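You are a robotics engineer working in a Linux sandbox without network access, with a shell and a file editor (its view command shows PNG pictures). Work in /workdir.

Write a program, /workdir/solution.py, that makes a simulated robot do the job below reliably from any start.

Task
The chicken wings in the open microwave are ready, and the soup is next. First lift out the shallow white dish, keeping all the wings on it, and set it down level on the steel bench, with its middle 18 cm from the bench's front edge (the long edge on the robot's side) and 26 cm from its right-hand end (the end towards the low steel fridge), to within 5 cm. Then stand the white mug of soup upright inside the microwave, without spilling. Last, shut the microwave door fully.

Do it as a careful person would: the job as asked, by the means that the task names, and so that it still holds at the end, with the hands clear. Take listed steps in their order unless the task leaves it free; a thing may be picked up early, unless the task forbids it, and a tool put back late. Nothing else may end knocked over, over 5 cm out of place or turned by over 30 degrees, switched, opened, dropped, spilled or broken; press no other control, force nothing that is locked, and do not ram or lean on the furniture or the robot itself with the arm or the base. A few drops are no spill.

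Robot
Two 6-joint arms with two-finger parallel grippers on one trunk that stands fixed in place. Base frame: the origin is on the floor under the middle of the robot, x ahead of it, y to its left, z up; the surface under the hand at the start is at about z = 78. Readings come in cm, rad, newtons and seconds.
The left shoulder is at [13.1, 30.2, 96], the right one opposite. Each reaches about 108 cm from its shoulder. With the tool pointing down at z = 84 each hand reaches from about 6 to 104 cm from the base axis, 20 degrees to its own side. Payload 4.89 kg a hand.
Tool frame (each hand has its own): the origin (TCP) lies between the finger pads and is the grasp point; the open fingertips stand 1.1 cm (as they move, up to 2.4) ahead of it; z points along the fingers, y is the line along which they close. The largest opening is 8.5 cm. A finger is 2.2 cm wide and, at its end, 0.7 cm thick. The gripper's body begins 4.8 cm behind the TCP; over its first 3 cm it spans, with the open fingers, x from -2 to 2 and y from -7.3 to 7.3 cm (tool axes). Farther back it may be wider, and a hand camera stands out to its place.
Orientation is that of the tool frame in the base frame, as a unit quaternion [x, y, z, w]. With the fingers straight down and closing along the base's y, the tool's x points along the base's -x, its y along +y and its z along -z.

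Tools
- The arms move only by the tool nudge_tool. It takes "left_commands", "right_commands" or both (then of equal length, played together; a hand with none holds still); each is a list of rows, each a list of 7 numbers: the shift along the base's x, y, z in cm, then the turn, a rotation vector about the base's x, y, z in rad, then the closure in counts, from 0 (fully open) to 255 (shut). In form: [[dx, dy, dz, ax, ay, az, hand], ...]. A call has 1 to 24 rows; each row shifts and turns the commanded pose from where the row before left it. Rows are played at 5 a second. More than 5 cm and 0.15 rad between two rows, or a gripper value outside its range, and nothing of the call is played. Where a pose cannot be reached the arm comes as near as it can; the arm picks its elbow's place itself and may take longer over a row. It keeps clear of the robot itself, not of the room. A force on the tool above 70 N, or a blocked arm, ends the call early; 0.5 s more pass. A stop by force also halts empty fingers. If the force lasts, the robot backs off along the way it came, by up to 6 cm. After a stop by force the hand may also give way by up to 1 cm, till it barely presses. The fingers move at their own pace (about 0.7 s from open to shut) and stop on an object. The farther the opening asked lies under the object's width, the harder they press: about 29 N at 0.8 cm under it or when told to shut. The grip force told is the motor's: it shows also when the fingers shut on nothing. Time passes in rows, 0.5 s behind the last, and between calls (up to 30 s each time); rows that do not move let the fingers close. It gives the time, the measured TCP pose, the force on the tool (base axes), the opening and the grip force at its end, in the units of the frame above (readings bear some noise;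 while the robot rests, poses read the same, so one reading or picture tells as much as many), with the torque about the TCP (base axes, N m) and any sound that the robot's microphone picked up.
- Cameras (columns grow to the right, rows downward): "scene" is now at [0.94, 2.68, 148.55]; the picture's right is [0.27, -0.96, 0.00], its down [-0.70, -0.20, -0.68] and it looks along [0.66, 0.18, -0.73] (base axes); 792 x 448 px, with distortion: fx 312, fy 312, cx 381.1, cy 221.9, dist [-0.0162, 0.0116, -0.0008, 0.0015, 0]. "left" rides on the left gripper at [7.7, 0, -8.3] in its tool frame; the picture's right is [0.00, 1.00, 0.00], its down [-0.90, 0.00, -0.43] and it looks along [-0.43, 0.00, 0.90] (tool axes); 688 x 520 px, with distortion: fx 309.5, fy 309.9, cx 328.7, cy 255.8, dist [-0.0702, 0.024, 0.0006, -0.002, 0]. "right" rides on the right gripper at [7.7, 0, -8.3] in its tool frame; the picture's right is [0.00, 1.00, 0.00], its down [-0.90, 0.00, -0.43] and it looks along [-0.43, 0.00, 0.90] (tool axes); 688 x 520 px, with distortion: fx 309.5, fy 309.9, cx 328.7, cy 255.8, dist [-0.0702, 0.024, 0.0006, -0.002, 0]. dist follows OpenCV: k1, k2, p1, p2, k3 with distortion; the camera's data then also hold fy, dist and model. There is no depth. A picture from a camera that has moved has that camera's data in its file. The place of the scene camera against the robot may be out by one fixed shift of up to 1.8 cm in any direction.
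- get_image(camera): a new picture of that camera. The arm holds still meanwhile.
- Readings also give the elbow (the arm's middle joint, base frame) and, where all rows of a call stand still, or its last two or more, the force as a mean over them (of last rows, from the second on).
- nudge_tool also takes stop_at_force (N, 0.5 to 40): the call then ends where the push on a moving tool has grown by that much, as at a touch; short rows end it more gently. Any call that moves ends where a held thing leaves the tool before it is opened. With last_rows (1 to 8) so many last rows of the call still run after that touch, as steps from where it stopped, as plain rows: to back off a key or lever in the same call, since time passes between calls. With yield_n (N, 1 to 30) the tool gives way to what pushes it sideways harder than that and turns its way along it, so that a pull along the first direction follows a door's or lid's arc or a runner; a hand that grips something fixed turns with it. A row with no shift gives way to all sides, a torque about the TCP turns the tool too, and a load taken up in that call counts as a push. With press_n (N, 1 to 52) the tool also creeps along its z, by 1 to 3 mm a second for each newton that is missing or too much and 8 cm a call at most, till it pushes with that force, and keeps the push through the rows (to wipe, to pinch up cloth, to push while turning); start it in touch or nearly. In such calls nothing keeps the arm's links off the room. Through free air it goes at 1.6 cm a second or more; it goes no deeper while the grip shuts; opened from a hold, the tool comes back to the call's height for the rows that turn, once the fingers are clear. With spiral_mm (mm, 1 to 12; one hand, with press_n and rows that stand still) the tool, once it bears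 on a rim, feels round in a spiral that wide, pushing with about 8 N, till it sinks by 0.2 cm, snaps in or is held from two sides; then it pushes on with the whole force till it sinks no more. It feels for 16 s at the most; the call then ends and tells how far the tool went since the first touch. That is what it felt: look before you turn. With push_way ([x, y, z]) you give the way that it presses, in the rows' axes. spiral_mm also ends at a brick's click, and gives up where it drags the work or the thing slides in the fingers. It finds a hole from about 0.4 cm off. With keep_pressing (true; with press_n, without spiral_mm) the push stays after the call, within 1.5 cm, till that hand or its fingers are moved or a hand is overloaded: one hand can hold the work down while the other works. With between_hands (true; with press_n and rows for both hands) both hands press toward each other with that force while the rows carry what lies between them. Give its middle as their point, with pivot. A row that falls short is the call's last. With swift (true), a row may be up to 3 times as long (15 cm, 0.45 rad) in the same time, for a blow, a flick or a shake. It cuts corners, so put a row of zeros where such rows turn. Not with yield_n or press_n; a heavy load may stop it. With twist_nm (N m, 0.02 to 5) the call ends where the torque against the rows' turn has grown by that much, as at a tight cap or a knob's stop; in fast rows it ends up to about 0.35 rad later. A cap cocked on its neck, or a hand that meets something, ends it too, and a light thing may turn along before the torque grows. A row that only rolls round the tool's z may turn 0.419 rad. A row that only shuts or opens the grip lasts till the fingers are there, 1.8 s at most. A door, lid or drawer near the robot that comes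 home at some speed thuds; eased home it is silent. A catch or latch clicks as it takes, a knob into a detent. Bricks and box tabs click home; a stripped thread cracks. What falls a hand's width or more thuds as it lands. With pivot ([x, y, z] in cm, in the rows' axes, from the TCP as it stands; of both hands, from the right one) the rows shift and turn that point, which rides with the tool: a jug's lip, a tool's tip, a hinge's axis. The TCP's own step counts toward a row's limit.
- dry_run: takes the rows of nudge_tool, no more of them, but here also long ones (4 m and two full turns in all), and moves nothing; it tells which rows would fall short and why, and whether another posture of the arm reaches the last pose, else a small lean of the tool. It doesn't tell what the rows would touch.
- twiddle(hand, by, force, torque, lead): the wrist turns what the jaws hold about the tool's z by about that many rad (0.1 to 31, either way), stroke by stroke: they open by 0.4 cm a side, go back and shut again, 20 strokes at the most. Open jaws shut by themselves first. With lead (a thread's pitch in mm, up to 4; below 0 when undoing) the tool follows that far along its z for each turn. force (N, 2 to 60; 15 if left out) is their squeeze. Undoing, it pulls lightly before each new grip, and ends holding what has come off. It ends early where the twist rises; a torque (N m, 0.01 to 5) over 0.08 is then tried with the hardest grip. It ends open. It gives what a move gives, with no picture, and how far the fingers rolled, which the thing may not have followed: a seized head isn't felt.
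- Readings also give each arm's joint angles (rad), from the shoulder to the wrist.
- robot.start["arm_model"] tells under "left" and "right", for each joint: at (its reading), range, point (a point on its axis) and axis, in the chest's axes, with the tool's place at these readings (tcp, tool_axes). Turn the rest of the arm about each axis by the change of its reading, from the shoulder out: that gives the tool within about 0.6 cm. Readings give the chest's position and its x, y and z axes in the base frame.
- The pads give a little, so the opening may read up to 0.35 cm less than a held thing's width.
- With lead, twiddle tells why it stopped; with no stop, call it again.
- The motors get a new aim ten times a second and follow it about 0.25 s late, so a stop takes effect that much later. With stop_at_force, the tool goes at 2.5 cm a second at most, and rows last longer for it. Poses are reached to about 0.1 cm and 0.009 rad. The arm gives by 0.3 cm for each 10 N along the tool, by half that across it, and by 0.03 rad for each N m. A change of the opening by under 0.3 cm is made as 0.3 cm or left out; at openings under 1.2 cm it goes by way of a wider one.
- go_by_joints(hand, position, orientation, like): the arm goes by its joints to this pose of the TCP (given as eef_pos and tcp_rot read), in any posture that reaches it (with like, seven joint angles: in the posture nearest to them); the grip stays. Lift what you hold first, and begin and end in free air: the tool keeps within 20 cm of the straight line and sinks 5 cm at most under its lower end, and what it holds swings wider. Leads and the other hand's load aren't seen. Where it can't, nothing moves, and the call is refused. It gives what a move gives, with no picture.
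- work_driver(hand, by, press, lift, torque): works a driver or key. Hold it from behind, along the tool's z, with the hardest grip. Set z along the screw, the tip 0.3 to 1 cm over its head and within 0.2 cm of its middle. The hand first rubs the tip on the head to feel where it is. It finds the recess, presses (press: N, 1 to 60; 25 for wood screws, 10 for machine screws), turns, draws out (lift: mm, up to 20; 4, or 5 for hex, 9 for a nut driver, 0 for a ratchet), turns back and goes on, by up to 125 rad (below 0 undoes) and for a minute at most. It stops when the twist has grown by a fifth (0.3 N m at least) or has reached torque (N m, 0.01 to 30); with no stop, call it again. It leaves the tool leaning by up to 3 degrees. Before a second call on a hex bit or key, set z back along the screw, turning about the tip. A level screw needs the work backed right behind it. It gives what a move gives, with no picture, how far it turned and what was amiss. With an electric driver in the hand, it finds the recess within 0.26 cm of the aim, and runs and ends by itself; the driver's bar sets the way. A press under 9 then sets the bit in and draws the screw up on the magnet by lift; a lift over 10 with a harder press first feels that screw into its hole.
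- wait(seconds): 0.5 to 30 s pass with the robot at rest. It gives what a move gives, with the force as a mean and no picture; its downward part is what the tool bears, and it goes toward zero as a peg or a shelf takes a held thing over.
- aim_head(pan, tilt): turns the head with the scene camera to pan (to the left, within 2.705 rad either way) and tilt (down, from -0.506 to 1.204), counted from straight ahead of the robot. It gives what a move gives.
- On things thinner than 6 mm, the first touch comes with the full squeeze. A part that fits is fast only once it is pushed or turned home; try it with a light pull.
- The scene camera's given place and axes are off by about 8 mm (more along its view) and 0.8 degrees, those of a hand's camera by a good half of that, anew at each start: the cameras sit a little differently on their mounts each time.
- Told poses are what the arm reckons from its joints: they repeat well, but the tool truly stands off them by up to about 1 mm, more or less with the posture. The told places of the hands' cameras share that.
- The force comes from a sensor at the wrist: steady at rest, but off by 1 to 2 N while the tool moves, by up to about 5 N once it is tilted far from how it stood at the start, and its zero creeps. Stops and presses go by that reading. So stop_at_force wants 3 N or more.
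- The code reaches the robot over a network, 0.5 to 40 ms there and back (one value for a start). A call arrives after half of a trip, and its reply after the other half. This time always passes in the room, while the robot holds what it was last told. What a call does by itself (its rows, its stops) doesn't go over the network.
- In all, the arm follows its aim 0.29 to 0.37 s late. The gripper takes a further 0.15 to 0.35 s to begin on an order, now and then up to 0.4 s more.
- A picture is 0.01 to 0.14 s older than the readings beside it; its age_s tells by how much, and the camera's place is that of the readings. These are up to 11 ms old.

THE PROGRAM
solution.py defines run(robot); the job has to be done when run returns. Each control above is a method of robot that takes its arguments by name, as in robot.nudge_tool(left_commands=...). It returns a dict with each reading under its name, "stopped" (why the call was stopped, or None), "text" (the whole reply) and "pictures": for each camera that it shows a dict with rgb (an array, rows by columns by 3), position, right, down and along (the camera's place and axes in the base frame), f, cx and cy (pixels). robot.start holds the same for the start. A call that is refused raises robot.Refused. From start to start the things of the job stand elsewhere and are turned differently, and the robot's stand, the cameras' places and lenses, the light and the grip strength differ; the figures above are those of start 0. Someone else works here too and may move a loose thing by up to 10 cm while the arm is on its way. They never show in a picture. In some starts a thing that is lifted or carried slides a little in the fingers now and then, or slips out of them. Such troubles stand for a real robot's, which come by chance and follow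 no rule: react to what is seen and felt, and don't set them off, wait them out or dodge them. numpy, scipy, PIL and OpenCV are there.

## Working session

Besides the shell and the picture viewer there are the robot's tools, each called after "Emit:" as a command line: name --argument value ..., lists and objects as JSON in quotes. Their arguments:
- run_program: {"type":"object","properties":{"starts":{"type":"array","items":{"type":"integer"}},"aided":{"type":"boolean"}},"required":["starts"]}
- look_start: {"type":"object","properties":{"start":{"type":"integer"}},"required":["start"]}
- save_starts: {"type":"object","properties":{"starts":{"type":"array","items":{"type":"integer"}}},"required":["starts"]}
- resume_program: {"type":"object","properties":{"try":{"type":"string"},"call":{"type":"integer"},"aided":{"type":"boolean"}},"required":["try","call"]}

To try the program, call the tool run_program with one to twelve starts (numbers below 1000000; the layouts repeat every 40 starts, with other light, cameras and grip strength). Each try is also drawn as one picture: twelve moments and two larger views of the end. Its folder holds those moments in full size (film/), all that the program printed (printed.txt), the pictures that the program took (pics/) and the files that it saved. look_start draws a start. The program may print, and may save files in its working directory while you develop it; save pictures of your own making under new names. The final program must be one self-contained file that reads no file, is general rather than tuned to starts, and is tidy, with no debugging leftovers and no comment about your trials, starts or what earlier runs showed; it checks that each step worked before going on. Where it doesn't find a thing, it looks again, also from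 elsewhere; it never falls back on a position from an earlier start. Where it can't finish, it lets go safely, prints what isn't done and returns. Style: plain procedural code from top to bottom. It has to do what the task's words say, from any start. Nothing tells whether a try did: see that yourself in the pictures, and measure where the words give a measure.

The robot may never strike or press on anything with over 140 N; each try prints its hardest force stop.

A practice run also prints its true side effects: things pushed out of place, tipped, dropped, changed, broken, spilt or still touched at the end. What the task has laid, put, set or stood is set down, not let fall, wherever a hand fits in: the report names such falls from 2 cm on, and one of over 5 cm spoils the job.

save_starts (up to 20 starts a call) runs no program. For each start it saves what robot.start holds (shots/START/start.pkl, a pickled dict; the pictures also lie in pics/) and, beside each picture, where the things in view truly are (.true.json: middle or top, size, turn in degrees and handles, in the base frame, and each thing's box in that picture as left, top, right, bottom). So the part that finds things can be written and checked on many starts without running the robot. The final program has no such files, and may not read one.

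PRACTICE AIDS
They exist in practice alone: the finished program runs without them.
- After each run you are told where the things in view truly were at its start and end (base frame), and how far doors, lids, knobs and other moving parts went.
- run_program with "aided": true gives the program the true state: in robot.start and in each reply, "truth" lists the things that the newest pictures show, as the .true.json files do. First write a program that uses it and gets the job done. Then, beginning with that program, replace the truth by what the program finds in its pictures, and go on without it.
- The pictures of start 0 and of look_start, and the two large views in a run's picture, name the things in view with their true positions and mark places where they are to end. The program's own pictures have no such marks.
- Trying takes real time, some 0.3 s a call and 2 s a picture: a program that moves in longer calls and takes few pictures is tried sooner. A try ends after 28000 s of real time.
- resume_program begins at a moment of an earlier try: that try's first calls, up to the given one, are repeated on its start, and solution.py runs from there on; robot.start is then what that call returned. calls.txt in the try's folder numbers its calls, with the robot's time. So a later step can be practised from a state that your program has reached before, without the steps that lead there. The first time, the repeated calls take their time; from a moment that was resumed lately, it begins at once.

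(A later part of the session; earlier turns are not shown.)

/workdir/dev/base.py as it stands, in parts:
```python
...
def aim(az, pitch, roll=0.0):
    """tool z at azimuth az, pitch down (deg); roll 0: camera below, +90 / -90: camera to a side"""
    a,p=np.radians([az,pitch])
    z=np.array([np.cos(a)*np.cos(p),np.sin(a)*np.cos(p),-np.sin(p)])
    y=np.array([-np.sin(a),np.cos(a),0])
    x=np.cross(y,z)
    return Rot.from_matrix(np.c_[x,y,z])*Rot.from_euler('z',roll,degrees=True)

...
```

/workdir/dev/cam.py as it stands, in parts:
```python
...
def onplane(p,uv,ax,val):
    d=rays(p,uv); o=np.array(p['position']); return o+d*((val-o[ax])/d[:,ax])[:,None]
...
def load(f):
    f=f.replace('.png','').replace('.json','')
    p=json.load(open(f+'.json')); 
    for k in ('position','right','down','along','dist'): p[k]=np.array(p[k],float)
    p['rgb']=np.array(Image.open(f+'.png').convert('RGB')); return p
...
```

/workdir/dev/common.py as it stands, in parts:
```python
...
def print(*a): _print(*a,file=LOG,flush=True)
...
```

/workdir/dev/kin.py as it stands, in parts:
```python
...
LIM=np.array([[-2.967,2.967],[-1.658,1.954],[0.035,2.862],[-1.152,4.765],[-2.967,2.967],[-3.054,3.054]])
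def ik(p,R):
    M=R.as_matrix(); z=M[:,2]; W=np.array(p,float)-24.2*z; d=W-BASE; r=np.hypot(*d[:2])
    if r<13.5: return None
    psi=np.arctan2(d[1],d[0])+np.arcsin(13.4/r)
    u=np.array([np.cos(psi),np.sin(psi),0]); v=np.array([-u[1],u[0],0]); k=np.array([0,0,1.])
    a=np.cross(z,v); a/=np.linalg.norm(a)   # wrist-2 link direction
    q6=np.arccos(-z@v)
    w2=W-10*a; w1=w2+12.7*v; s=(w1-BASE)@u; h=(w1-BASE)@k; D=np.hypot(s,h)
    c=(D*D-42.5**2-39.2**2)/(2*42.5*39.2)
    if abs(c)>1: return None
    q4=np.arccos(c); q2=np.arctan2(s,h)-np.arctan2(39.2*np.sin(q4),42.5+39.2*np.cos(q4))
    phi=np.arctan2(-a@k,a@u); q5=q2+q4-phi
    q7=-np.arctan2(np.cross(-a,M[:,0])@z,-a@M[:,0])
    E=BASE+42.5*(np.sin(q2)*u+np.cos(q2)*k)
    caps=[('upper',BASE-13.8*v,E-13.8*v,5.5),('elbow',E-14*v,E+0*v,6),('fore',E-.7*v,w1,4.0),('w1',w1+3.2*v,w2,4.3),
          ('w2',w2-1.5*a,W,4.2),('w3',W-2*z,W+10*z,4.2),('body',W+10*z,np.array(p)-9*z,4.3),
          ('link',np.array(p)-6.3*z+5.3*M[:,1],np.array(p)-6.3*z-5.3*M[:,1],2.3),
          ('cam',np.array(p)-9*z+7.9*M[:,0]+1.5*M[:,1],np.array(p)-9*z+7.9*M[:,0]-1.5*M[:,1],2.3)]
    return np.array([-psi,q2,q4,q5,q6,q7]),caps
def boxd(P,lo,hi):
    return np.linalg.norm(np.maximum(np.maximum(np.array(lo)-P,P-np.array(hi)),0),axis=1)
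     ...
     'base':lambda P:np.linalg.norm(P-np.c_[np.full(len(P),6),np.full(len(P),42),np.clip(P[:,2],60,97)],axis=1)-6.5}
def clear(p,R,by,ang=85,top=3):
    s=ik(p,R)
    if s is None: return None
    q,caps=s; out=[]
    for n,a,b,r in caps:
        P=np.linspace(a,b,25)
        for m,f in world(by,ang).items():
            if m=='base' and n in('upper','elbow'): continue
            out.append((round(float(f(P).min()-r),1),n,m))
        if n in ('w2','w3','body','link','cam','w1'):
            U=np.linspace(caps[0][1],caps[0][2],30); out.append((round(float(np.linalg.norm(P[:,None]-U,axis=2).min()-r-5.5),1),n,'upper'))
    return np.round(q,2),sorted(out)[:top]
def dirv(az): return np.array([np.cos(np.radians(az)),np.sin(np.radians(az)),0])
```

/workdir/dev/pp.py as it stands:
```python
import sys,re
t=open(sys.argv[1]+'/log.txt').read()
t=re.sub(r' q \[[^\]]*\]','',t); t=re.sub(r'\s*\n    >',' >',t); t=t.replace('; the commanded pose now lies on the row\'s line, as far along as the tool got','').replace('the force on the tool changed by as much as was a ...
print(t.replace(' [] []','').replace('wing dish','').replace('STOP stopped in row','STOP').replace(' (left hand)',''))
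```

```bash
cd /workdir; for s in 1 7 8 9 10 11; do echo == $s; python3 dev/pp.py runs/008_start$s | grep -E "^P|^lift|^in|^drag|^near" | sed -E 's/ F .* w / w /' | cut -c1-140; done
```

```text
== 1
drag t 19.2 p [94.68,27.73,98.12] w 0.41 gf 32.5  
in t 28.2 p [95.1,28.02,96.84] w 3.59 gf 1.0   >  [105.2,30.2,96.7] -89.0 0
lift t 33.2 p [95.1,28.09,101.78] w 2.29 gf 35.9   >  [105.5,30.4,101.2] -89.0 1
P  34.3 35.6 2.29 -0.6 1
P  66.7 36.0 2.29 -0.5 1
near t 83.6 p [41.54,29.13,92.09] w 8.47 gf 0.0   > mug [40.4,30.7,82.7] 124.0 0
near t 84.4 p [41.42,29.11,91.98] w 8.47 gf 0.1  
lift t 91.7 p [41.34,29.12,88.94] w 7.7 gf 35.5   > mug [40.2,30.6,87.2] 124.0 1
P mug 92.7 35.2 7.7 -1.9 1
P mug 106.2 35.4 7.73 -2.5 1
P mug 113.4 35.9 7.73 -3.0 2
P mug 114.4 35.9 7.73 -3.7 3
P mug 124.7 35.7 7.73 -3.7 3
== 7
drag t 19.0 p [94.61,27.86,98.12] w 0.4 gf 20.2  
in t 27.9 p [95.21,28.17,96.81] w 3.63 gf 0.9   >  [105.3,30.3,96.7] -89.0 0
lift t 31.6 p [95.21,28.19,101.49] w 2.65 gf 22.6   >  [105.3,30.4,98.8] -88.0 14
P  32.6 23.2 2.65 -2.6 14
P  45.2 22.8 2.83 -3.5 19
P  47.3 23.3 2.73 -2.7 14
P  53.9 22.5 2.83 -3.8 20
P  55.9 22.7 2.31 -3.0 13
P  59.1 23.2 2.44 -4.5 22
P  61.3 22.4 1.6 -3.1 11
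P  63.3 23.1 1.2 -4.8 19
P  64.6 17.3 0.0 -8.0 0 stopped in row 2: the held thing left the tool; the commanded pose is now the measured one
near t 81.7 p [50.65,25.68,92.01] w 8.53 gf 0.1   > mug [48.9,24.9,82.7] -157.0 0
near t 82.5 p [50.68,25.55,92.03] w 8.53 gf 0.0  
lift t 90.2 p [50.66,25.64,88.98] w 7.69 gf 22.9   > mug [48.8,24.8,87.3] -157.0 0
P mug 91.2 22.9 7.69 -1.7 0
P mug 123.0 22.6 7.69 -1.8 0
== 8
drag t 20.8 p [94.82,27.81,97.99] w 0.38 gf 26.2  
in t 29.7 p [95.33,28.03,96.75] w 3.58 gf 0.7   >  [105.5,30.2,96.7] -89.0 0
lift t 34.8 p [95.31,28.01,101.66] w 2.21 gf 29.6   >  [105.6,30.1,101.7] -90.0 1
P  35.9 30.1 2.21 0.1 1
P  58.4 29.1 2.08 0.4 3
P  65.2 29.6 1.95 0.9 6
P  67.6 29.7 1.76 1.7 10
P  69.8 30.1 1.6 2.3 14
P  71.0 30.4 1.6 2.4 14
near t 87.1 p [39.3,30.38,92.0] w 8.51 gf 0.0   > mug [38.7,28.6,82.7] -108.0 0
near t 88.0 p [39.27,30.47,92.02] w 8.51 gf 0.0  
lift t 96.9 p [39.26,30.41,88.95] w 7.68 gf 29.2   > mug [38.7,28.5,87.2] -108.0 1
P mug 98.0 29.6 7.68 -1.7 0
P mug 121.6 30.1 7.71 -2.2 2
P mug 132.8 29.0 7.71 -2.2 2
== 9
drag t 19.7 p [94.61,27.83,98.05] w 0.4 gf 34.8  
in t 28.9 p [95.16,28.03,96.76] w 3.6 gf 0.1   >  [105.3,30.2,96.7] -89.0 0
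lift t 34.5 p [95.12,28.04,101.68] w 1.84 gf 33.3   >  [104.7,30.1,104.4] -89.0 16
P  35.5 33.2 1.84 2.7 16
P  50.6 35.7 1.67 2.6 14
P  68.9 35.7 1.67 2.6 14
near t 85.3 p [39.66,29.25,92.03] w 8.51 gf 0.0   > mug [40.5,30.9,82.7] 64.0 0
near t 86.3 p [39.68,29.16,91.99] w 8.51 gf 0.2  
lift t 94.6 p [39.57,29.22,88.97] w 7.69 gf 37.4   > mug [40.4,31.0,87.2] 64.0 0
P mug 95.7 37.1 7.69 -1.8 0
P mug 103.2 38.0 7.72 -2.3 1
P mug 107.5 37.9 7.72 -3.0 2
P mug 129.0 38.1 7.72 -3.0 2
== 10
drag t 19.8 p [94.71,37.83,98.03] w 0.41 gf 30.6  
in t 28.7 p [95.16,38.05,96.74] w 3.64 gf 1.1   >  [105.4,40.2,96.7] -89.0 0
lift t 34.8 p [95.3,38.01,101.68] w 2.09 gf 29.1   >  [105.2,40.1,104.0] -89.0 14
P  35.9 28.6 2.09 2.3 14
P  73.1 29.4 2.09 2.3 14
near t 88.9 p [34.57,46.67,91.97] w 8.48 gf 0.1   > mug [32.7,47.0,82.7] 169.0 0
near t 89.8 p [34.58,46.67,91.97] w 8.48 gf 0.0  
lift t 97.3 p [34.57,46.56,88.97] w 7.71 gf 33.5   > mug [32.7,46.9,87.2] 170.0 1
P mug 98.4 33.9 7.71 -1.7 1
P mug 132.6 32.6 7.71 -1.7 1
== 11
drag t 19.2 p [94.69,27.83,97.98] w 0.4 gf 29.9  
in t 28.7 p [95.17,28.0,96.8] w 3.6 gf 0.7   >  [105.4,30.2,96.7] -90.0 0
lift t 32.6 p [95.32,28.1,101.6] w 2.11 gf 33.2   >  [105.7,30.3,101.8] -90.0 2
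P  33.8 32.8 2.11 0.2 2
P  68.6 33.2 2.11 0.2 2
near t 84.0 p [52.92,23.92,92.03] w 8.49 gf 0.0   > mug [54.8,24.0,82.7] 1.0 0
near t 84.9 p [52.84,24.03,91.93] w 8.49 gf 0.1  
lift t 92.3 p [52.84,23.95,88.98] w 7.69 gf 32.4   > mug [54.7,24.0,87.2] 1.0 0
P mug 93.4 32.1 7.69 -1.7 0
P mug 127.1 32.8 7.69 -1.7 0
```

```bash
cd /workdir; python3 - <<'E'
s=open('dev/kin.py').read()
s=s.replace("def ik(p,R):","def ik(p,R,flip=False):").replace("    q6=np.arccos(-z@v)\n","    q6=np.arccos(-z@v)\n    if flip: a=-a; q6=-q6\n")
s=s.replace("def clear(p,R,by,ang=85,top=3):\n    s=ik(p,R)","def clear(p,R,by,ang=85,top=3,flip=False):\n    s=ik(p,R,flip)")
s=s.replace("q5=q2+q4-phi","q5=(q2+q4-phi+1.3)%(2*np.pi)-1.3")
s=s.replace("5.3*M[:,1],np.array(p)-6.3*z-5.3*M[:,1],2.3)","5.5*M[:,1],np.array(p)-6.3*z-5.5*M[:,1],1.5)")
s=s.replace("     'base':","     'table':lambda P:boxd(P,[-30,-70,70],[15,70,79.8]),\n     'base':")
open('dev/kin.py','w').write(s)
E
cat > /tmp/t.py <<'E'
import sys; sys.path.insert(0,'/workdir/dev')
from kin import *
for by in (43,63):
  for az in (5,15,30):
    print('A',by,az,clear(np.array([104.5,by-12,96.65])-10.1*dirv(az),aim(az,0,-90),by,flip=True), clear(np.array([86,by-16,99.65])-10.1*dirv(az),aim(az,0,-90),by,flip=True,top=1))
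for by in (43,53,63):
  for az in (-20,-10,0,10,20):
    P=np.array([42.5,by-38,83.6])-10.1*dirv(az)
    r=clear(P,aim(az,13,-90),by,flip=True)
    print('set',by,az,r, r and round(az+np.degrees(r[0][0])))
E
python3 /tmp/t.py; python3 - <<'E'
import sys; sys.path.insert(0,'/workdir/dev')
from cam import *
p=load('/workdir/shots/0/pics/000_left'); q=load('/workdir/shots/0/pics/000_right')
print(onplane(p,[[200,42],[400,38]],2,79.7),onplane(q,[[330,14]],2,79.7))
E
```

```text
A 43 5 (array([ 0.01,  0.79,  1.29,  0.51, -1.67, -1.57]), [(2.0, 'fore', 'hooks'), (2.0, 'w1', 'door'), (3.9, 'fore', 'door')]) (array([ 0.1 ,  0.42,  1.85,  0.7 , -1.76, -1.57]), [(2.7, 'w1', 'hooks')])
A 43 15 (array([ 0.1 ,  0.85,  1.18,  0.46, -1.93, -1.57]), [(4.7, 'link', 'shelf'), (6.5, 'fore', 'hooks'), (7.0, 'cam', 'shelf')]) (array([ 0.21,  0.49,  1.74,  0.66, -2.05, -1.57]), [(8.5, 'w1', 'hooks')])
A 43 30 (array([ 0.21,  1.  ,  0.88,  0.32, -2.3 , -1.57]), [(3.4, 'link', 'shelf'), (3.7, 'cam', 'panel'), (4.5, 'cam', 'floor')]) (array([ 0.34,  0.63,  1.5 ,  0.56, -2.44, -1.57]), [(10.7, 'upper', 'table')])
A 63 5 (array([-0.3 ,  0.77,  1.34,  0.53, -1.36, -1.57]), [(2.3, 'w1', 'door'), (3.5, 'w1', 'hooks'), (4.6, 'fore', 'hooks')]) (array([-0.34,  0.35,  1.95,  0.73, -1.32, -1.57]), [(7.5, 'w1', 'hooks')])
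A 63 15 (array([-0.21,  0.78,  1.31,  0.52, -1.62, -1.57]), [(4.7, 'link', 'shelf'), (7.0, 'cam', 'shelf'), (7.4, 'body', 'shelf')]) (array([-0.21,  0.38,  1.92,  0.72, -1.63, -1.57]), [(9.8, 'w1', 'hooks')])
A 63 30 (array([-0.08,  0.87,  1.14,  0.44, -2.02, -1.57]), [(3.4, 'link', 'shelf'), (3.7, 'cam', 'panel'), (4.5, 'cam', 'floor')]) (array([-0.02,  0.47,  1.77,  0.67, -2.07, -1.57]), [(10.7, 'upper', 'table')])
set 43 -20 (array([ 0.84,  0.32,  2.53,  1.03, -2.05, -1.45]), [(0.2, 'link', 'bench'), (3.3, 'body', 'bench'), (3.8, 'w3', 'table')]) 28
set 43 -10 (array([ 1.02,  0.41,  2.35,  0.86, -2.39, -1.32]), [(0.2, 'link', 'bench'), (3.3, 'body', 'bench'), (3.5, 'w3', 'table')]) 48
set 43 0 (array([ 1.13,  0.53,  2.14,  0.6 , -2.65, -1.13]), [(0.2, 'link', 'bench'), (3.4, 'body', 'bench'), (3.4, 'w3', 'table')]) 65
set 43 10 (array([ 1.18,  0.69,  1.88,  0.19, -2.83, -0.78]), [(0.2, 'link', 'bench'), (3.3, 'body', 'bench'), (3.5, 'w3', 'table')]) 78
set 43 20 (array([ 1.19,  0.91,  1.6 , -0.51, -2.91, -0.13]), [(0.2, 'link', 'bench'), (3.3, 'body', 'bench'), (3.8, 'w3', 'table')]) 88
set 53 -20 (array([ 0.3 ,  0.18,  2.86,  1.25, -1.52, -1.58]), [(0.0, 'w3', 'upper'), (0.2, 'link', 'bench'), (0.7, 'w1', 'base')]) -3
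set 53 -10 (array([ 0.74,  0.26,  2.67,  1.09, -2.12, -1.43]), [(0.2, 'link', 'bench'), (3.3, 'body', 'bench'), (3.5, 'w3', 'table')]) 32
set 53 0 (array([ 0.95,  0.37,  2.46,  0.88, -2.49, -1.27]), [(0.2, 'link', 'bench'), (3.4, 'body', 'bench'), (3.4, 'w3', 'table')]) 54
set 53 10 (array([ 1.05,  0.5 ,  2.24,  0.57, -2.73, -1.01]), [(0.2, 'link', 'bench'), (3.3, 'body', 'bench'), (3.5, 'w3', 'table')]) 70
set 53 20 (array([ 1.09,  0.69,  1.97,  0.03, -2.88, -0.52]), [(0.2, 'link', 'bench'), (3.3, 'body', 'bench'), (3.8, 'w3', 'table')]) 82
set 63 -20 None None
set 63 -10 None None
set 63 0 (array([ 0.52,  0.2 ,  2.82,  1.19, -2.07, -1.44]), [(0.2, 'link', 'bench'), (1.5, 'w3', 'upper'), (2.6, 'w2', 'upper')]) 30
set 63 10 (array([ 0.81,  0.32,  2.58,  0.94, -2.51, -1.25]), [(0.2, 'link', 'bench'), (3.3, 'body', 'bench'), (3.5, 'w3', 'table')]) 56
set 63 20 (array([ 0.92,  0.46,  2.35,  0.58, -2.77, -0.94]), [(0.2, 'link', 'bench'), (3.3, 'body', 'bench'), (3.8, 'w3', 'table')]) 73
[[16.75063322 22.98457415 79.7       ]
 [16.26336464 55.11833847 79.7       ]] [[17.87970263 -1.59162425 79.7       ]]
```

```bash
cd /workdir; ls; ls dev runs; cat dev/base.py dev/common.py
```

```text
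dev
dump.py
pics
runs
shots
solution.py
start0
dev:
base.py
cam.py
common.py
e1.py
e2.py
e3.py
e4.py
e5.py
kin.py
mont.py
pp.py

runs:
003_start0
004_start0
005_start1
006_start2
006_start3
006_start4
006_start5
006_start6
006_start7
007_start7
008_start1
008_start10
008_start11
008_start7
008_start8
008_start9
import numpy as np, pickle, cv2
from scipy.spatial.transform import Rotation as Rot

def aim(az, pitch, roll=0.0):
    """tool z at azimuth az, pitch down (deg); roll 0: camera below, +90 / -90: camera to a side"""
    a,p=np.radians([az,pitch])
    z=np.array([np.cos(a)*np.cos(p),np.sin(a)*np.cos(p),-np.sin(p)])
    y=np.array([-np.sin(a),np.cos(a),0])
    x=np.cross(y,z)
    return Rot.from_matrix(np.c_[x,y,z])*Rot.from_euler('z',roll,degrees=True)

class Bot:
    def __init__(s,robot):
        s.r=robot; s.last=robot.start; s.grip={'left':0,'right':0}; s.log=[]
    def pose(s,h='left'):
        return np.array(s.last[h+'_eef_pos']),Rot.from_quat(s.last[h+'_tcp_rot'])
    def say(s,tag,h='left'):
        l=s.last
        print(tag,'t',l['time'],'p',l[h+'_eef_pos'],'F',l[h+'_ft_force'],'T',l[h+'_torque'],'w',l[h+'_gripper_width'],'gf',l[h+'_finger_force'],'q',l[h+'_joint angles'],'STOP' if l['stopped'] else '',l['stopped'] or '', [(k,l[k]) for k in l if 'sound' in k or 'hear' in k or 'micro' in k],[x for x in l['text'].split('\n') if any(w in x for w in ('click','thud','sound','short'))])
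    def move(s,p=None,R=None,h='left',grip=None,step=4.0,turn=0.12,tag='',**kw):
        p0,R0=s.pose(h)
        p=p0 if p is None else np.array(p,float); R=R0 if R is None else R
        if grip is not None: s.grip[h]=grip
        rv=(R*R0.inv()).as_rotvec(); d=p-p0
        n=max(1,int(np.ceil(max(np.linalg.norm(d)/step,np.linalg.norm(rv)/turn))))
        rows=[[*map(float,d/n),*map(float,rv/n),s.grip[h]]]*n
        for i in range(0,n,24):
            s.last=s.r.nudge_tool(**{h+'_commands':rows[i:i+24]},**kw)
            if s.last['stopped']: break
        s.say(tag,h)
        return s.last
    def hand(s,g,h='left',n=5):
        s.grip[h]=g
        s.last=s.r.nudge_tool(**{h+'_commands':[[0,0,0,0,0,0,g]]*n}); s.say('grip',h)
    def pic(s,cam,name=None):
        r=s.r.get_image(camera=cam); p=r['pictures'][cam]
        if name: pickle.dump((p,r.get('truth')),open(name+'.pkl','wb'))
        return p
import sys
LOG=open('log.txt','w')
_print=print
def print(*a): _print(*a,file=LOG,flush=True)
def dirv(az): return np.array([np.cos(np.radians(az)),np.sin(np.radians(az)),0])
def wrap(a): return (a+180)%360-180
T={}; Z=np.array([0,0,1.])
def upd(r):
    for t in r.get('truth') or []: T[t['name']]=t
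def show(b,name='wing dish'):
    upd(b.last); t=T[name]; print('    >',name,t['centre'],t.get('yaw'),t.get('tilt'),t.get('now'))
def cnt(w): return int(round(255*(1-w/8.5)))
```

```bash
cd /workdir; cat dev/e3.py; echo ------; cat dev/e5.py
```

```text
def dirv(az): return np.array([np.cos(np.radians(az)),np.sin(np.radians(az)),0])
def wrap(a): return (a+180)%360-180
T={}
def upd(r):
    for t in r.get('truth') or []: T[t['name']]=t
def show(b,name):
    upd(b.last); t=T[name]; print('    >',name,t['centre'],t.get('yaw'),t.get('tilt'),t.get('now'))
def mugpos():
    m=T['mug']; return (np.array(m['centre'])-1.9*dirv(m['yaw']))*[1,1,0],m['yaw']
def turnto(b,p,a0,a1,**kw):
    n=int(abs(a1-a0)//100)+1; p0=b.pose()[0]
    for k in range(1,n+1): b.move(p0+(np.array(p)-p0)*k/n,aim(a0+(a1-a0)*k/n,90),**kw)
def run(robot):
    b=Bot(robot); upd(robot.start); by=T['prep bench']['top'][1]; Z=np.array([0,0,1.])
    show(b,'mug'); show(b,'wing dish')
    b.move([42,-45,125],None,h='right',tag='r')
    m,h=mugpos()
    d=m[:2]-[6,42]; psi=np.degrees(np.arctan2(d[1],d[0])+np.arcsin(13.4/np.hypot(*d)))
    a=psi+np.clip(wrap(h-psi),-160,160)
    turnto(b,m+105*Z,0,a,tag='over'); show(b,'mug')
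    m,h=mugpos()
    b.move(m+92*Z,aim(a,90),tag='near'); show(b,'mug')
    m,h=mugpos()
    b.move(m+92*Z,aim(a,90),tag='near')
    b.move(m+85*Z,aim(a,90),step=0.5,stop_at_force=6,tag='down'); show(b,'mug')
    b.hand(255); show(b,'mug')
    b.move(m+89*Z,aim(a,90),step=1,tag='lift'); show(b,'mug')
    S=np.array([72,by-19,0]); a1=15-wrap(h-a)
    mid=np.array([max(m[0],40),by-19,89])
    turnto(b,mid,a,a1,step=2,turn=.08,tag='mid'); show(b,'mug')
    b.move(S+89*Z,aim(a1,90),step=2,tag='stage'); show(b,'mug')
    b.move(S+84*Z,aim(a1,90),step=0.4,stop_at_force=4,tag='set'); show(b,'mug')
    b.hand(0); b.move(S+100*Z,aim(a1,90),tag='up'); show(b,'mug')
    # dish
    az=14; R=aim(az,62,90); z=R.as_matrix()[:,2]
    b.move([78,by-20,105],R,grip=205,tag='a'); b.pic('left'); b.last=robot.wait(seconds=0.5); show(b,'wing dish')
    def grasp():
        d=np.array(T['wing dish']['centre']); return np.array([d[0],d[1],95.3+0.9])-10.05*dirv(az)-2.4*z
    P=grasp()
    b.move(P-4*z-[6,0,0],R,tag='b'); show(b,'wing dish'); P=grasp()
    b.move(P-4*z,R,tag='c'); show(b,'wing dish')
    b.move(P+1.2*z,R,step=0.3,stop_at_force=7,tag='d'); show(b,'wing dish')
    b.hand(255); show(b,'wing dish')
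    P=b.pose()[0]
    R2=aim(az,59,90)
    b.move(P+[-0.3,0,1.2],R2,step=0.3,turn=0.03,tag='lift'); show(b,'wing dish')
    b.move(P+[-1,0,2.2],R2,step=0.3,turn=0.03,tag='lift'); show(b,'wing dish')
    b.move(P+[-13,-2,2.2],R2,step=1.2,tag='out'); show(b,'wing dish')
    b.move(P+[-30,-6,2.2],R2,step=1.5,tag='out'); show(b,'wing dish')
    G=np.array([42.5,by-38,0]); az2=45; R3=aim(az2,59,90); off=P[2]-95.3
    Q=G-11.2*dirv(az2)
    b.move(Q+96*Z,R3,step=2,tag='over'); show(b,'wing dish')
    b.move(Q+(78+off+2.5)*Z,R3,step=1.5,tag='low'); show(b,'wing dish')
    b.move(Q+(78+off-1)*Z,R3,step=0.3,stop_at_force=4,tag='set'); show(b,'wing dish')
    b.move(b.pose()[0],aim(az2,61,90),turn=0.03,tag='lev'); show(b,'wing dish')
    b.hand(205); show(b,'wing dish')
    b.move(b.pose()[0]-6*aim(az2,62,90).as_matrix()[:,2],None,step=1,tag='off'); show(b,'wing dish')
    b.move(b.pose()[0]+12*Z,None,tag='off'); show(b,'wing dish')
    # mug
    R=aim(17,28); z=R.as_matrix()[:,2]
    b.move(S+85.5*Z-12*z+8*Z,R,grip=0,tag='pre'); b.pic('left'); b.last=robot.wait(seconds=0.5); show(b,'mug')
    m,h=mugpos(); P=m+85.5*Z-0.2*dirv(17)
    b.move(P-8*z,R,tag='pre'); b.pic('left'); show(b,'mug')
    b.move(P,R,step=0.5,stop_at_force=6,tag='in'); b.pic('left'); show(b,'mug')
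    b.hand(255); show(b,'mug')
    b.move(P+2*Z,R,step=0.7,tag='lift'); show(b,'mug')
    b.move([80,by-17,104.3],R,step=1.5,tag='up'); b.pic('left'); show(b,'mug')
    b.move([96,by-13.5,104.3],R,step=1.5,tag='fw'); show(b,'mug')
    b.move([108,by-11.5,104.3],R,step=1.2,tag='in'); show(b,'mug')
    b.move([108,by-11.5,102],R,step=0.3,stop_at_force=4,tag='set'); show(b,'mug')
    b.hand(0); show(b,'mug')
    b.move(b.pose()[0]-9*dirv(17),R,step=1,tag='back'); show(b,'mug')
    b.move([75,by-20,108],R,tag='back'); b.pic('left'); show(b,'mug')
    # door
    H=np.array([97.1,by+11.1,0])
    def at(th,gap):
        t=np.radians(th); e=np.array([-np.sin(t),-np.cos(t),0]); n=np.array([-np.cos(t),np.sin(t),0])
        R=aim(-th*0.55,45); return H+35*e+(1.5+gap)*n+121*Z-2.4*R.as_matrix()[:,2],R
    b.move([50,by-15,135],aim(0,60),grip=255,tag='d0')
    p,R=at(85,6); b.move(p+14*Z,R,tag='d1'); b.move(p,R,tag='d2'); b.pic('left'); b.last=robot.wait(seconds=0.5)
    for th in (85,75,65,55,45,35,25,15,8,4):
        b.move(*at(th,0.3),step=1.2,tag='th%d'%th); show(b,'microwave door')
    for th in (2,1,0,-1,-2):
        b.move(*at(th,0.3),step=0.2,stop_at_force=25,tag='th%d'%th); show(b,'microwave door')
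        if b.last['stopped']: break
    b.move(b.pose()[0]-[12,0,0],None,tag='away'); show(b,'microwave door'); b.pic('left')

    print('.'*3000)
------
def poll(b,name,n,rows):
    out=[]
    for k in range(n):
        b.last=l=b.r.nudge_tool(left_commands=[rows[k%len(rows)]]*2); upd(l); t=T[name]
        out.append((l['time'],l['left_finger_force'],l['left_gripper_width'],round(t['centre'][2]-l['left_eef_pos'][2],1),t['tilt'],l['stopped'],l.get('heard')))
        if l['stopped']: break
    prev=None
    for o in out:
        if prev is None or o is out[-1] or abs(o[1]-prev[1])>3 or abs(o[3]-prev[3])>0.25 or abs(o[4]-prev[4])>1 or o[5] or o[6]: print('P',name,*[x for x in o if x is not None]); prev=o
def run(robot):
    b=Bot(robot); upd(robot.start); by=T['prep bench']['top'][1]
    b.move([42,-45,125],None,h='right',tag='r')
    az=12; R=aim(az,62,90); z=R.as_matrix()[:,2]; u=dirv(az)
    b.move([50,by-20,115],aim(az,62,40),tag='a')
    b.move([78,by-20,105],R,grip=205,tag='a'); b.pic('left'); b.last=robot.wait(seconds=0.5); show(b)
    D=lambda: np.array(T['wing dish']['centre'])*[1,1,0]+95.3*Z
    P=D()+0.9*Z-10.05*u-2.4*z
    b.move(P-4*z,R,tag='c'); show(b); P=D()+0.9*Z-10.05*u-2.4*z; b.move(P-4*z,R,tag='c')
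    b.move(P+1.2*z,R,step=0.3,stop_at_force=7,tag='d'); show(b)
    b.hand(255); P=b.pose()[0]
    b.move(P+0.2*Z-6*u,R,step=0.8,tag='drag'); b.hand(205); show(b)
    b.move(P-6*u-5*z,R,tag='off'); show(b)
    for p,e in ((15,1.4),):
        R=aim(az,p,90); z=R.as_matrix()[:,2]
        c1=D()-10.8*u+2.7*Z; c2=D()-9.75*u; L=(c2-c1)@z; gap=abs((c2-c1)@R.as_matrix()[:,1])
        P=(c1+c2)/2+(L/2+e-2.35)*z
        b.move(P-6*z+Z,R,grip=cnt(gap+1.2),tag='pre'); b.move(P-4*z,R,tag='pre'); b.move(P,R,step=0.4,stop_at_force=8,tag='in'); show(b)
        b.hand(255); show(b); b.pic('left')
        b.move(P+5*Z,R,step=1,tag='lift'); show(b)
        poll(b,'wing dish',32,[[0,0,1.5,0,0,0,255],[-1,0,0,0,0,0,255],[0,0,-1.5,0,0,0,255],[1,0,0,0,0,0,255]])
        b.move(P,R,step=0.5,tag='down'); b.hand(cnt(gap+1.5)); b.move(P-6*z,R,step=1,tag='off'); show(b)
    b.move([55,by-22,115],aim(0,70),grip=0,tag='a')
    def mug():
        m=T['mug']; return (np.array(m['centre'])-1.9*dirv(m['yaw']))*[1,1,0],m['yaw']
    m,h=mug(); a=wrap(2*h)/2
    b.move(m+105*Z,aim(a,90),tag='over'); b.pic('left'); b.last=robot.wait(seconds=0.5); show(b,'mug'); m,h=mug(); a=wrap(2*h)/2
    b.move(m+92*Z,aim(a,90),tag='near'); show(b,'mug'); m,h=mug(); b.move(m+92*Z,aim(a,90),tag='near')
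    b.move(m+84.5*Z,aim(a,90),step=0.5,stop_at_force=6,tag='down'); b.hand(255); show(b,'mug')
    b.move(m+89*Z,aim(a,90),step=1,tag='lift'); show(b,'mug')
    poll(b,'mug',32,[[0,0,1.5,0,0,0,255],[0,-2,0,0,0,0,255],[0,0,-1.5,0,0,0,255],[0,2,0,0,0,0,255]])
    b.move(m+84*Z,aim(a,90),step=0.4,stop_at_force=4,tag='set'); b.hand(0); b.move(m+100*Z,aim(a,90),tag='up')
```

```bash
cd /workdir; cat dev/kin.py; echo -----; cat dev/cam.py; echo ----; cat dev/mont.py; echo ----; cat dev/pp.py
```

```text
import numpy as np
from scipy.spatial.transform import Rotation as Rot
from base import aim
BASE=np.array([6,42,96.])
LIM=np.array([[-2.967,2.967],[-1.658,1.954],[0.035,2.862],[-1.152,4.765],[-2.967,2.967],[-3.054,3.054]])
def ik(p,R,flip=False):
    M=R.as_matrix(); z=M[:,2]; W=np.array(p,float)-24.2*z; d=W-BASE; r=np.hypot(*d[:2])
    if r<13.5: return None
    psi=np.arctan2(d[1],d[0])+np.arcsin(13.4/r)
    u=np.array([np.cos(psi),np.sin(psi),0]); v=np.array([-u[1],u[0],0]); k=np.array([0,0,1.])
    a=np.cross(z,v); a/=np.linalg.norm(a)   # wrist-2 link direction
    q6=np.arccos(-z@v)
    if flip: a=-a; q6=-q6
    w2=W-10*a; w1=w2+12.7*v; s=(w1-BASE)@u; h=(w1-BASE)@k; D=np.hypot(s,h)
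    c=(D*D-42.5**2-39.2**2)/(2*42.5*39.2)
    if abs(c)>1: return None
    q4=np.arccos(c); q2=np.arctan2(s,h)-np.arctan2(39.2*np.sin(q4),42.5+39.2*np.cos(q4))
    phi=np.arctan2(-a@k,a@u); q5=(q2+q4-phi+1.3)%(2*np.pi)-1.3
    q7=-np.arctan2(np.cross(-a,M[:,0])@z,-a@M[:,0])
    E=BASE+42.5*(np.sin(q2)*u+np.cos(q2)*k)
    caps=[('upper',BASE-13.8*v,E-13.8*v,5.5),('elbow',E-14*v,E+0*v,6),('fore',E-.7*v,w1,4.0),('w1',w1+3.2*v,w2,4.3),
          ('w2',w2-1.5*a,W,4.2),('w3',W-2*z,W+10*z,4.2),('body',W+10*z,np.array(p)-9*z,4.3),
          ('link',np.array(p)-6.3*z+5.5*M[:,1],np.array(p)-6.3*z-5.5*M[:,1],1.5),
          ('cam',np.array(p)-9*z+7.9*M[:,0]+1.5*M[:,1],np.array(p)-9*z+7.9*M[:,0]-1.5*M[:,1],2.3)]
    return np.array([-psi,q2,q4,q5,q6,q7]),caps
def boxd(P,lo,hi):
    return np.linalg.norm(np.maximum(np.maximum(np.array(lo)-P,P-np.array(hi)),0),axis=1)
def world(by,ang=85):
    a=np.radians(ang); e=np.array([-np.sin(a),-np.cos(a),0]); n=np.array([-np.cos(a),np.sin(a),0]); H=np.array([97.1,by+11.1,0])
    loc=lambda P:np.c_[(P-H)@e,(P-H)@n,P[:,2]]
    return {'door':lambda P:boxd(loc(P),[-1,-1.5,90.3],[44,1.5,126]),
     'hooks':lambda P:boxd(loc(P),[39,-4,101],[42,0,112]),
     'handle':lambda P:boxd(loc(P),[39,0,95],[41.5,7,118]),
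     'bench':lambda P:boxd(P,[24.5,by-64,60],[94.5,by+64,78]),
     'top':lambda P:boxd(P,[98.7,by-44,117],[150,by+12,126]),
     'floor':lambda P:boxd(P,[98.7,by-44,88],[150,by+12,95.3]),
     'shelf':lambda P:boxd(P,[94,by-46,84],[150,by+16,88]),
     'panel':lambda P:boxd(P,[95.7,by-44,88],[150,by-33,126]),
     'rwall':lambda P:boxd(P,[98.7,by-44,88],[150,by-28.2,126]),
     'jug':lambda P:boxd(P,[64,by+24,78],[84,by+40,96]),
     'spray':lambda P:boxd(P,[78,by+28,78],[94,by+48,108]),
     'tub':lambda P:boxd(P,[52,by+31,78],[66,by+46,92]),
     'table':lambda P:boxd(P,[-30,-70,70],[15,70,79.8]),
     'base':lambda P:np.linalg.norm(P-np.c_[np.full(len(P),6),np.full(len(P),42),np.clip(P[:,2],60,97)],axis=1)-6.5}
def clear(p,R,by,ang=85,top=3,flip=False):
    s=ik(p,R,flip)
    if s is None: return None
    q,caps=s; out=[]
    for n,a,b,r in caps:
        P=np.linspace(a,b,25)
        for m,f in world(by,ang).items():
            if m=='base' and n in('upper','elbow'): continue
            out.append((round(float(f(P).min()-r),1),n,m))
        if n in ('w2','w3','body','link','cam','w1'):
            U=np.linspace(caps[0][1],caps[0][2],30); out.append((round(float(np.linalg.norm(P[:,None]-U,axis=2).min()-r-5.5),1),n,'upper'))
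    return np.round(q,2),sorted(out)[:top]
def dirv(az): return np.array([np.cos(np.radians(az)),np.sin(np.radians(az)),0])
-----
import numpy as np, cv2, pickle, json
from PIL import Image
def K(p): return np.array([[p['f'],0,p['cx']],[0,p['fy'],p['cy']],[0,0,1.]])
def axes(p): return np.array([p['right'],p['down'],p['along']],float)
def proj(p,X):
    X=np.atleast_2d(np.array(X,float)); c=(X-np.array(p['position']))@axes(p).T
    return cv2.projectPoints(c.reshape(-1,1,3),np.zeros(3),np.zeros(3),K(p),np.array(p['dist'],float))[0].reshape(-1,2)
def rays(p,uv):
    uv=np.atleast_2d(np.array(uv,float))
    n=cv2.undistortPointsIter(uv.reshape(-1,1,2),K(p),np.array(p['dist'],float),None,None,(3,30,1e-9)).reshape(-1,2)
    d=np.c_[n,np.ones(len(n))]@axes(p); return d/np.linalg.norm(d,axis=1)[:,None]
def onplane(p,uv,ax,val):
    d=rays(p,uv); o=np.array(p['position']); return o+d*((val-o[ax])/d[:,ax])[:,None]
def tri(obs):
    A=np.zeros((3,3));b=np.zeros(3)
    for p,uv in obs:
        d=rays(p,uv)[0]; M=np.eye(3)-np.outer(d,d); A+=M; b+=M@np.array(p['position'])
    return np.linalg.solve(A,b)
def load(f):
    f=f.replace('.png','').replace('.json','')
    p=json.load(open(f+'.json')); 
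    for k in ('position','right','down','along','dist'): p[k]=np.array(p[k],float)
    p['rgb']=np.array(Image.open(f+'.png').convert('RGB')); return p
def circle(c,r,n=120):
    t=np.linspace(0,2*np.pi,n); return np.c_[c[0]+r*np.cos(t),c[1]+r*np.sin(t),np.full(n,c[2])]
def draw(p,curves,box=None,sc=2,rot=False):
    im=cv2.resize(p['rgb'],None,fx=sc,fy=sc,interpolation=cv2.INTER_CUBIC)
    for X,col in curves:
        uv=(proj(p,X)+.5)*sc-.5
        for u in uv:
            if np.abs(u).max()<1e4: cv2.circle(im,(int(round(u[0])),int(round(u[1]))),1,col,-1)
    if box: im=im[box[1]*sc:box[3]*sc,box[0]*sc:box[2]*sc]
    return im[::-1,::-1] if rot else im
----
import sys
from PIL import Image
out=sys.argv[1]; nc=int(sys.argv[2]); sc=float(sys.argv[3]); fs=sys.argv[4:]
ims=[Image.open(f).convert('RGB') for f in fs]
ims=[i.rotate(180) if ('_left' in f or '_right' in f) else i for i,f in zip(ims,fs)]
ims=[i.resize((int(i.width*sc),int(i.height*sc)),Image.LANCZOS) for i in ims]
w=max(i.width for i in ims);h=max(i.height for i in ims)
W=Image.new('RGB',(w*nc,h*((len(ims)+nc-1)//nc)))
for k,i in enumerate(ims): W.paste(i,(w*(k%nc),h*(k//nc)))
W.save(out)
----
import sys,re
t=open(sys.argv[1]+'/log.txt').read()
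t=re.sub(r' q \[[^\]]*\]','',t); t=re.sub(r'\s*\n    >',' >',t); t=t.replace('; the commanded pose now lies on the row\'s line, as far along as the tool got','').replace('the force on the tool changed by as much as was asked','force').replace(' None','').replace(', ',',')
print(t.replace(' [] []','').replace('wing dish','').replace('STOP stopped in row','STOP').replace(' (left hand)',''))
```

View /workdir/start0/pics/000_scene.png

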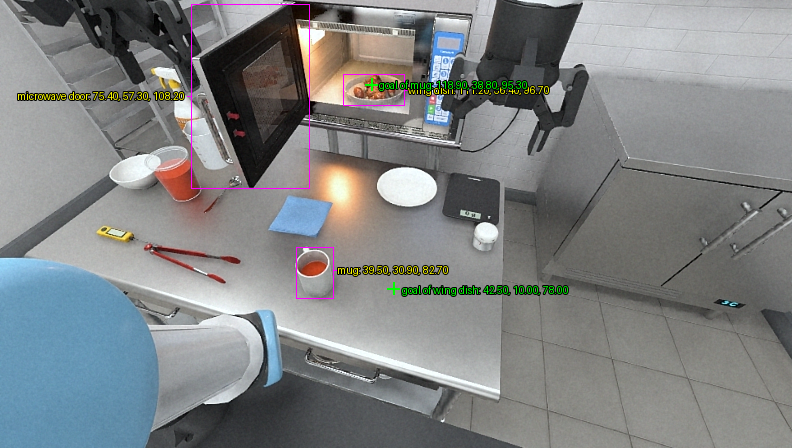

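```bash
cd /workdir; ls shots/7 shots/7/pics; python3 -c "
import json
t=json.load(open('shots/7/pics/000_scene.true.json'))
for x in (t if isinstance(t,list) else t['things']): print(x)
" | cut -c1-330; ls runs/008_start7 runs/008_start7/pics
```

```text
shots/7:
pics
start.pkl

shots/7/pics:
000_left.json
000_left.png
000_left.true.json
000_right.json
000_right.png
000_right.true.json
000_scene.json
000_scene.png
000_scene.true.json
{'name': 'wing dish', 'centre': [111.3, 31.4, 96.7], 'size': [22.4, 22.4, 2.7], 'yaw': -90.0, 'tilt': 0, 'foot_top_z': [95.3, 98.0], 'box': [325, 108, 381, 137]}
{'name': 'prep bench', 'top': [59.5, 43.0, 78.0], 'size': [126.0, 68.0], 'yaw': -90.0}
{'name': 'mug', 'centre': [48.9, 24.9, 82.7], 'size': [11.6, 7.8, 9.5], 'yaw': -157.0, 'tilt': 0, 'foot_top_z': [78.0, 87.5], 'handles': [[43.9, 22.8, 83.5]], 'box': [310, 242, 342, 285]}
{'name': 'microwave', 'top': [118.9, 33.8, 95.3], 'size': [35.0, 38.0], 'yaw': -90.0}
{'name': 'microwave door', 'centre': [75.4, 52.3, 108.2], 'handles': [[56.5, 56.4, 106.5]], 'moves': 'turns', 'axis': [0.0, 0.0, -1.0], 'pivot': [97.1, 54.1, 88.0], 'now': 85.0, 'shut_open': [0.0, 105.0], 'box': [191, 50, 294, 222]}
runs/008_start7:
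calls.txt
film
film.png
log.txt
pics
printed.txt
solution.py

runs/008_start7/pics:
000_left.json
000_left.png
000_right.json
000_right.png
000_scene.json
000_scene.png
005_left.json
005_left.png
021_left.json
021_left.png
067_left.json
067_left.png
```

```bash
cd /workdir; python3 dev/mont.py /tmp/m.png 3 0.75 runs/008_start{1,7,8,9,10,11}/pics/005_left.png; cat runs/008_start7/calls.txt | head -12 | cut -c1-200
```

```text
1 2.9 s nudge_tool
2 4.7 s nudge_tool
3 6.9 s nudge_tool
4 6.9 s get_image
5 8.0 s wait
6 9.8 s nudge_tool
7 10.6 s nudge_tool
8 14.5 s nudge_tool
9 16.8 s nudge_tool
10 19.0 s nudge_tool
11 21.4 s nudge_tool
12 22.4 s nudge_tool
```

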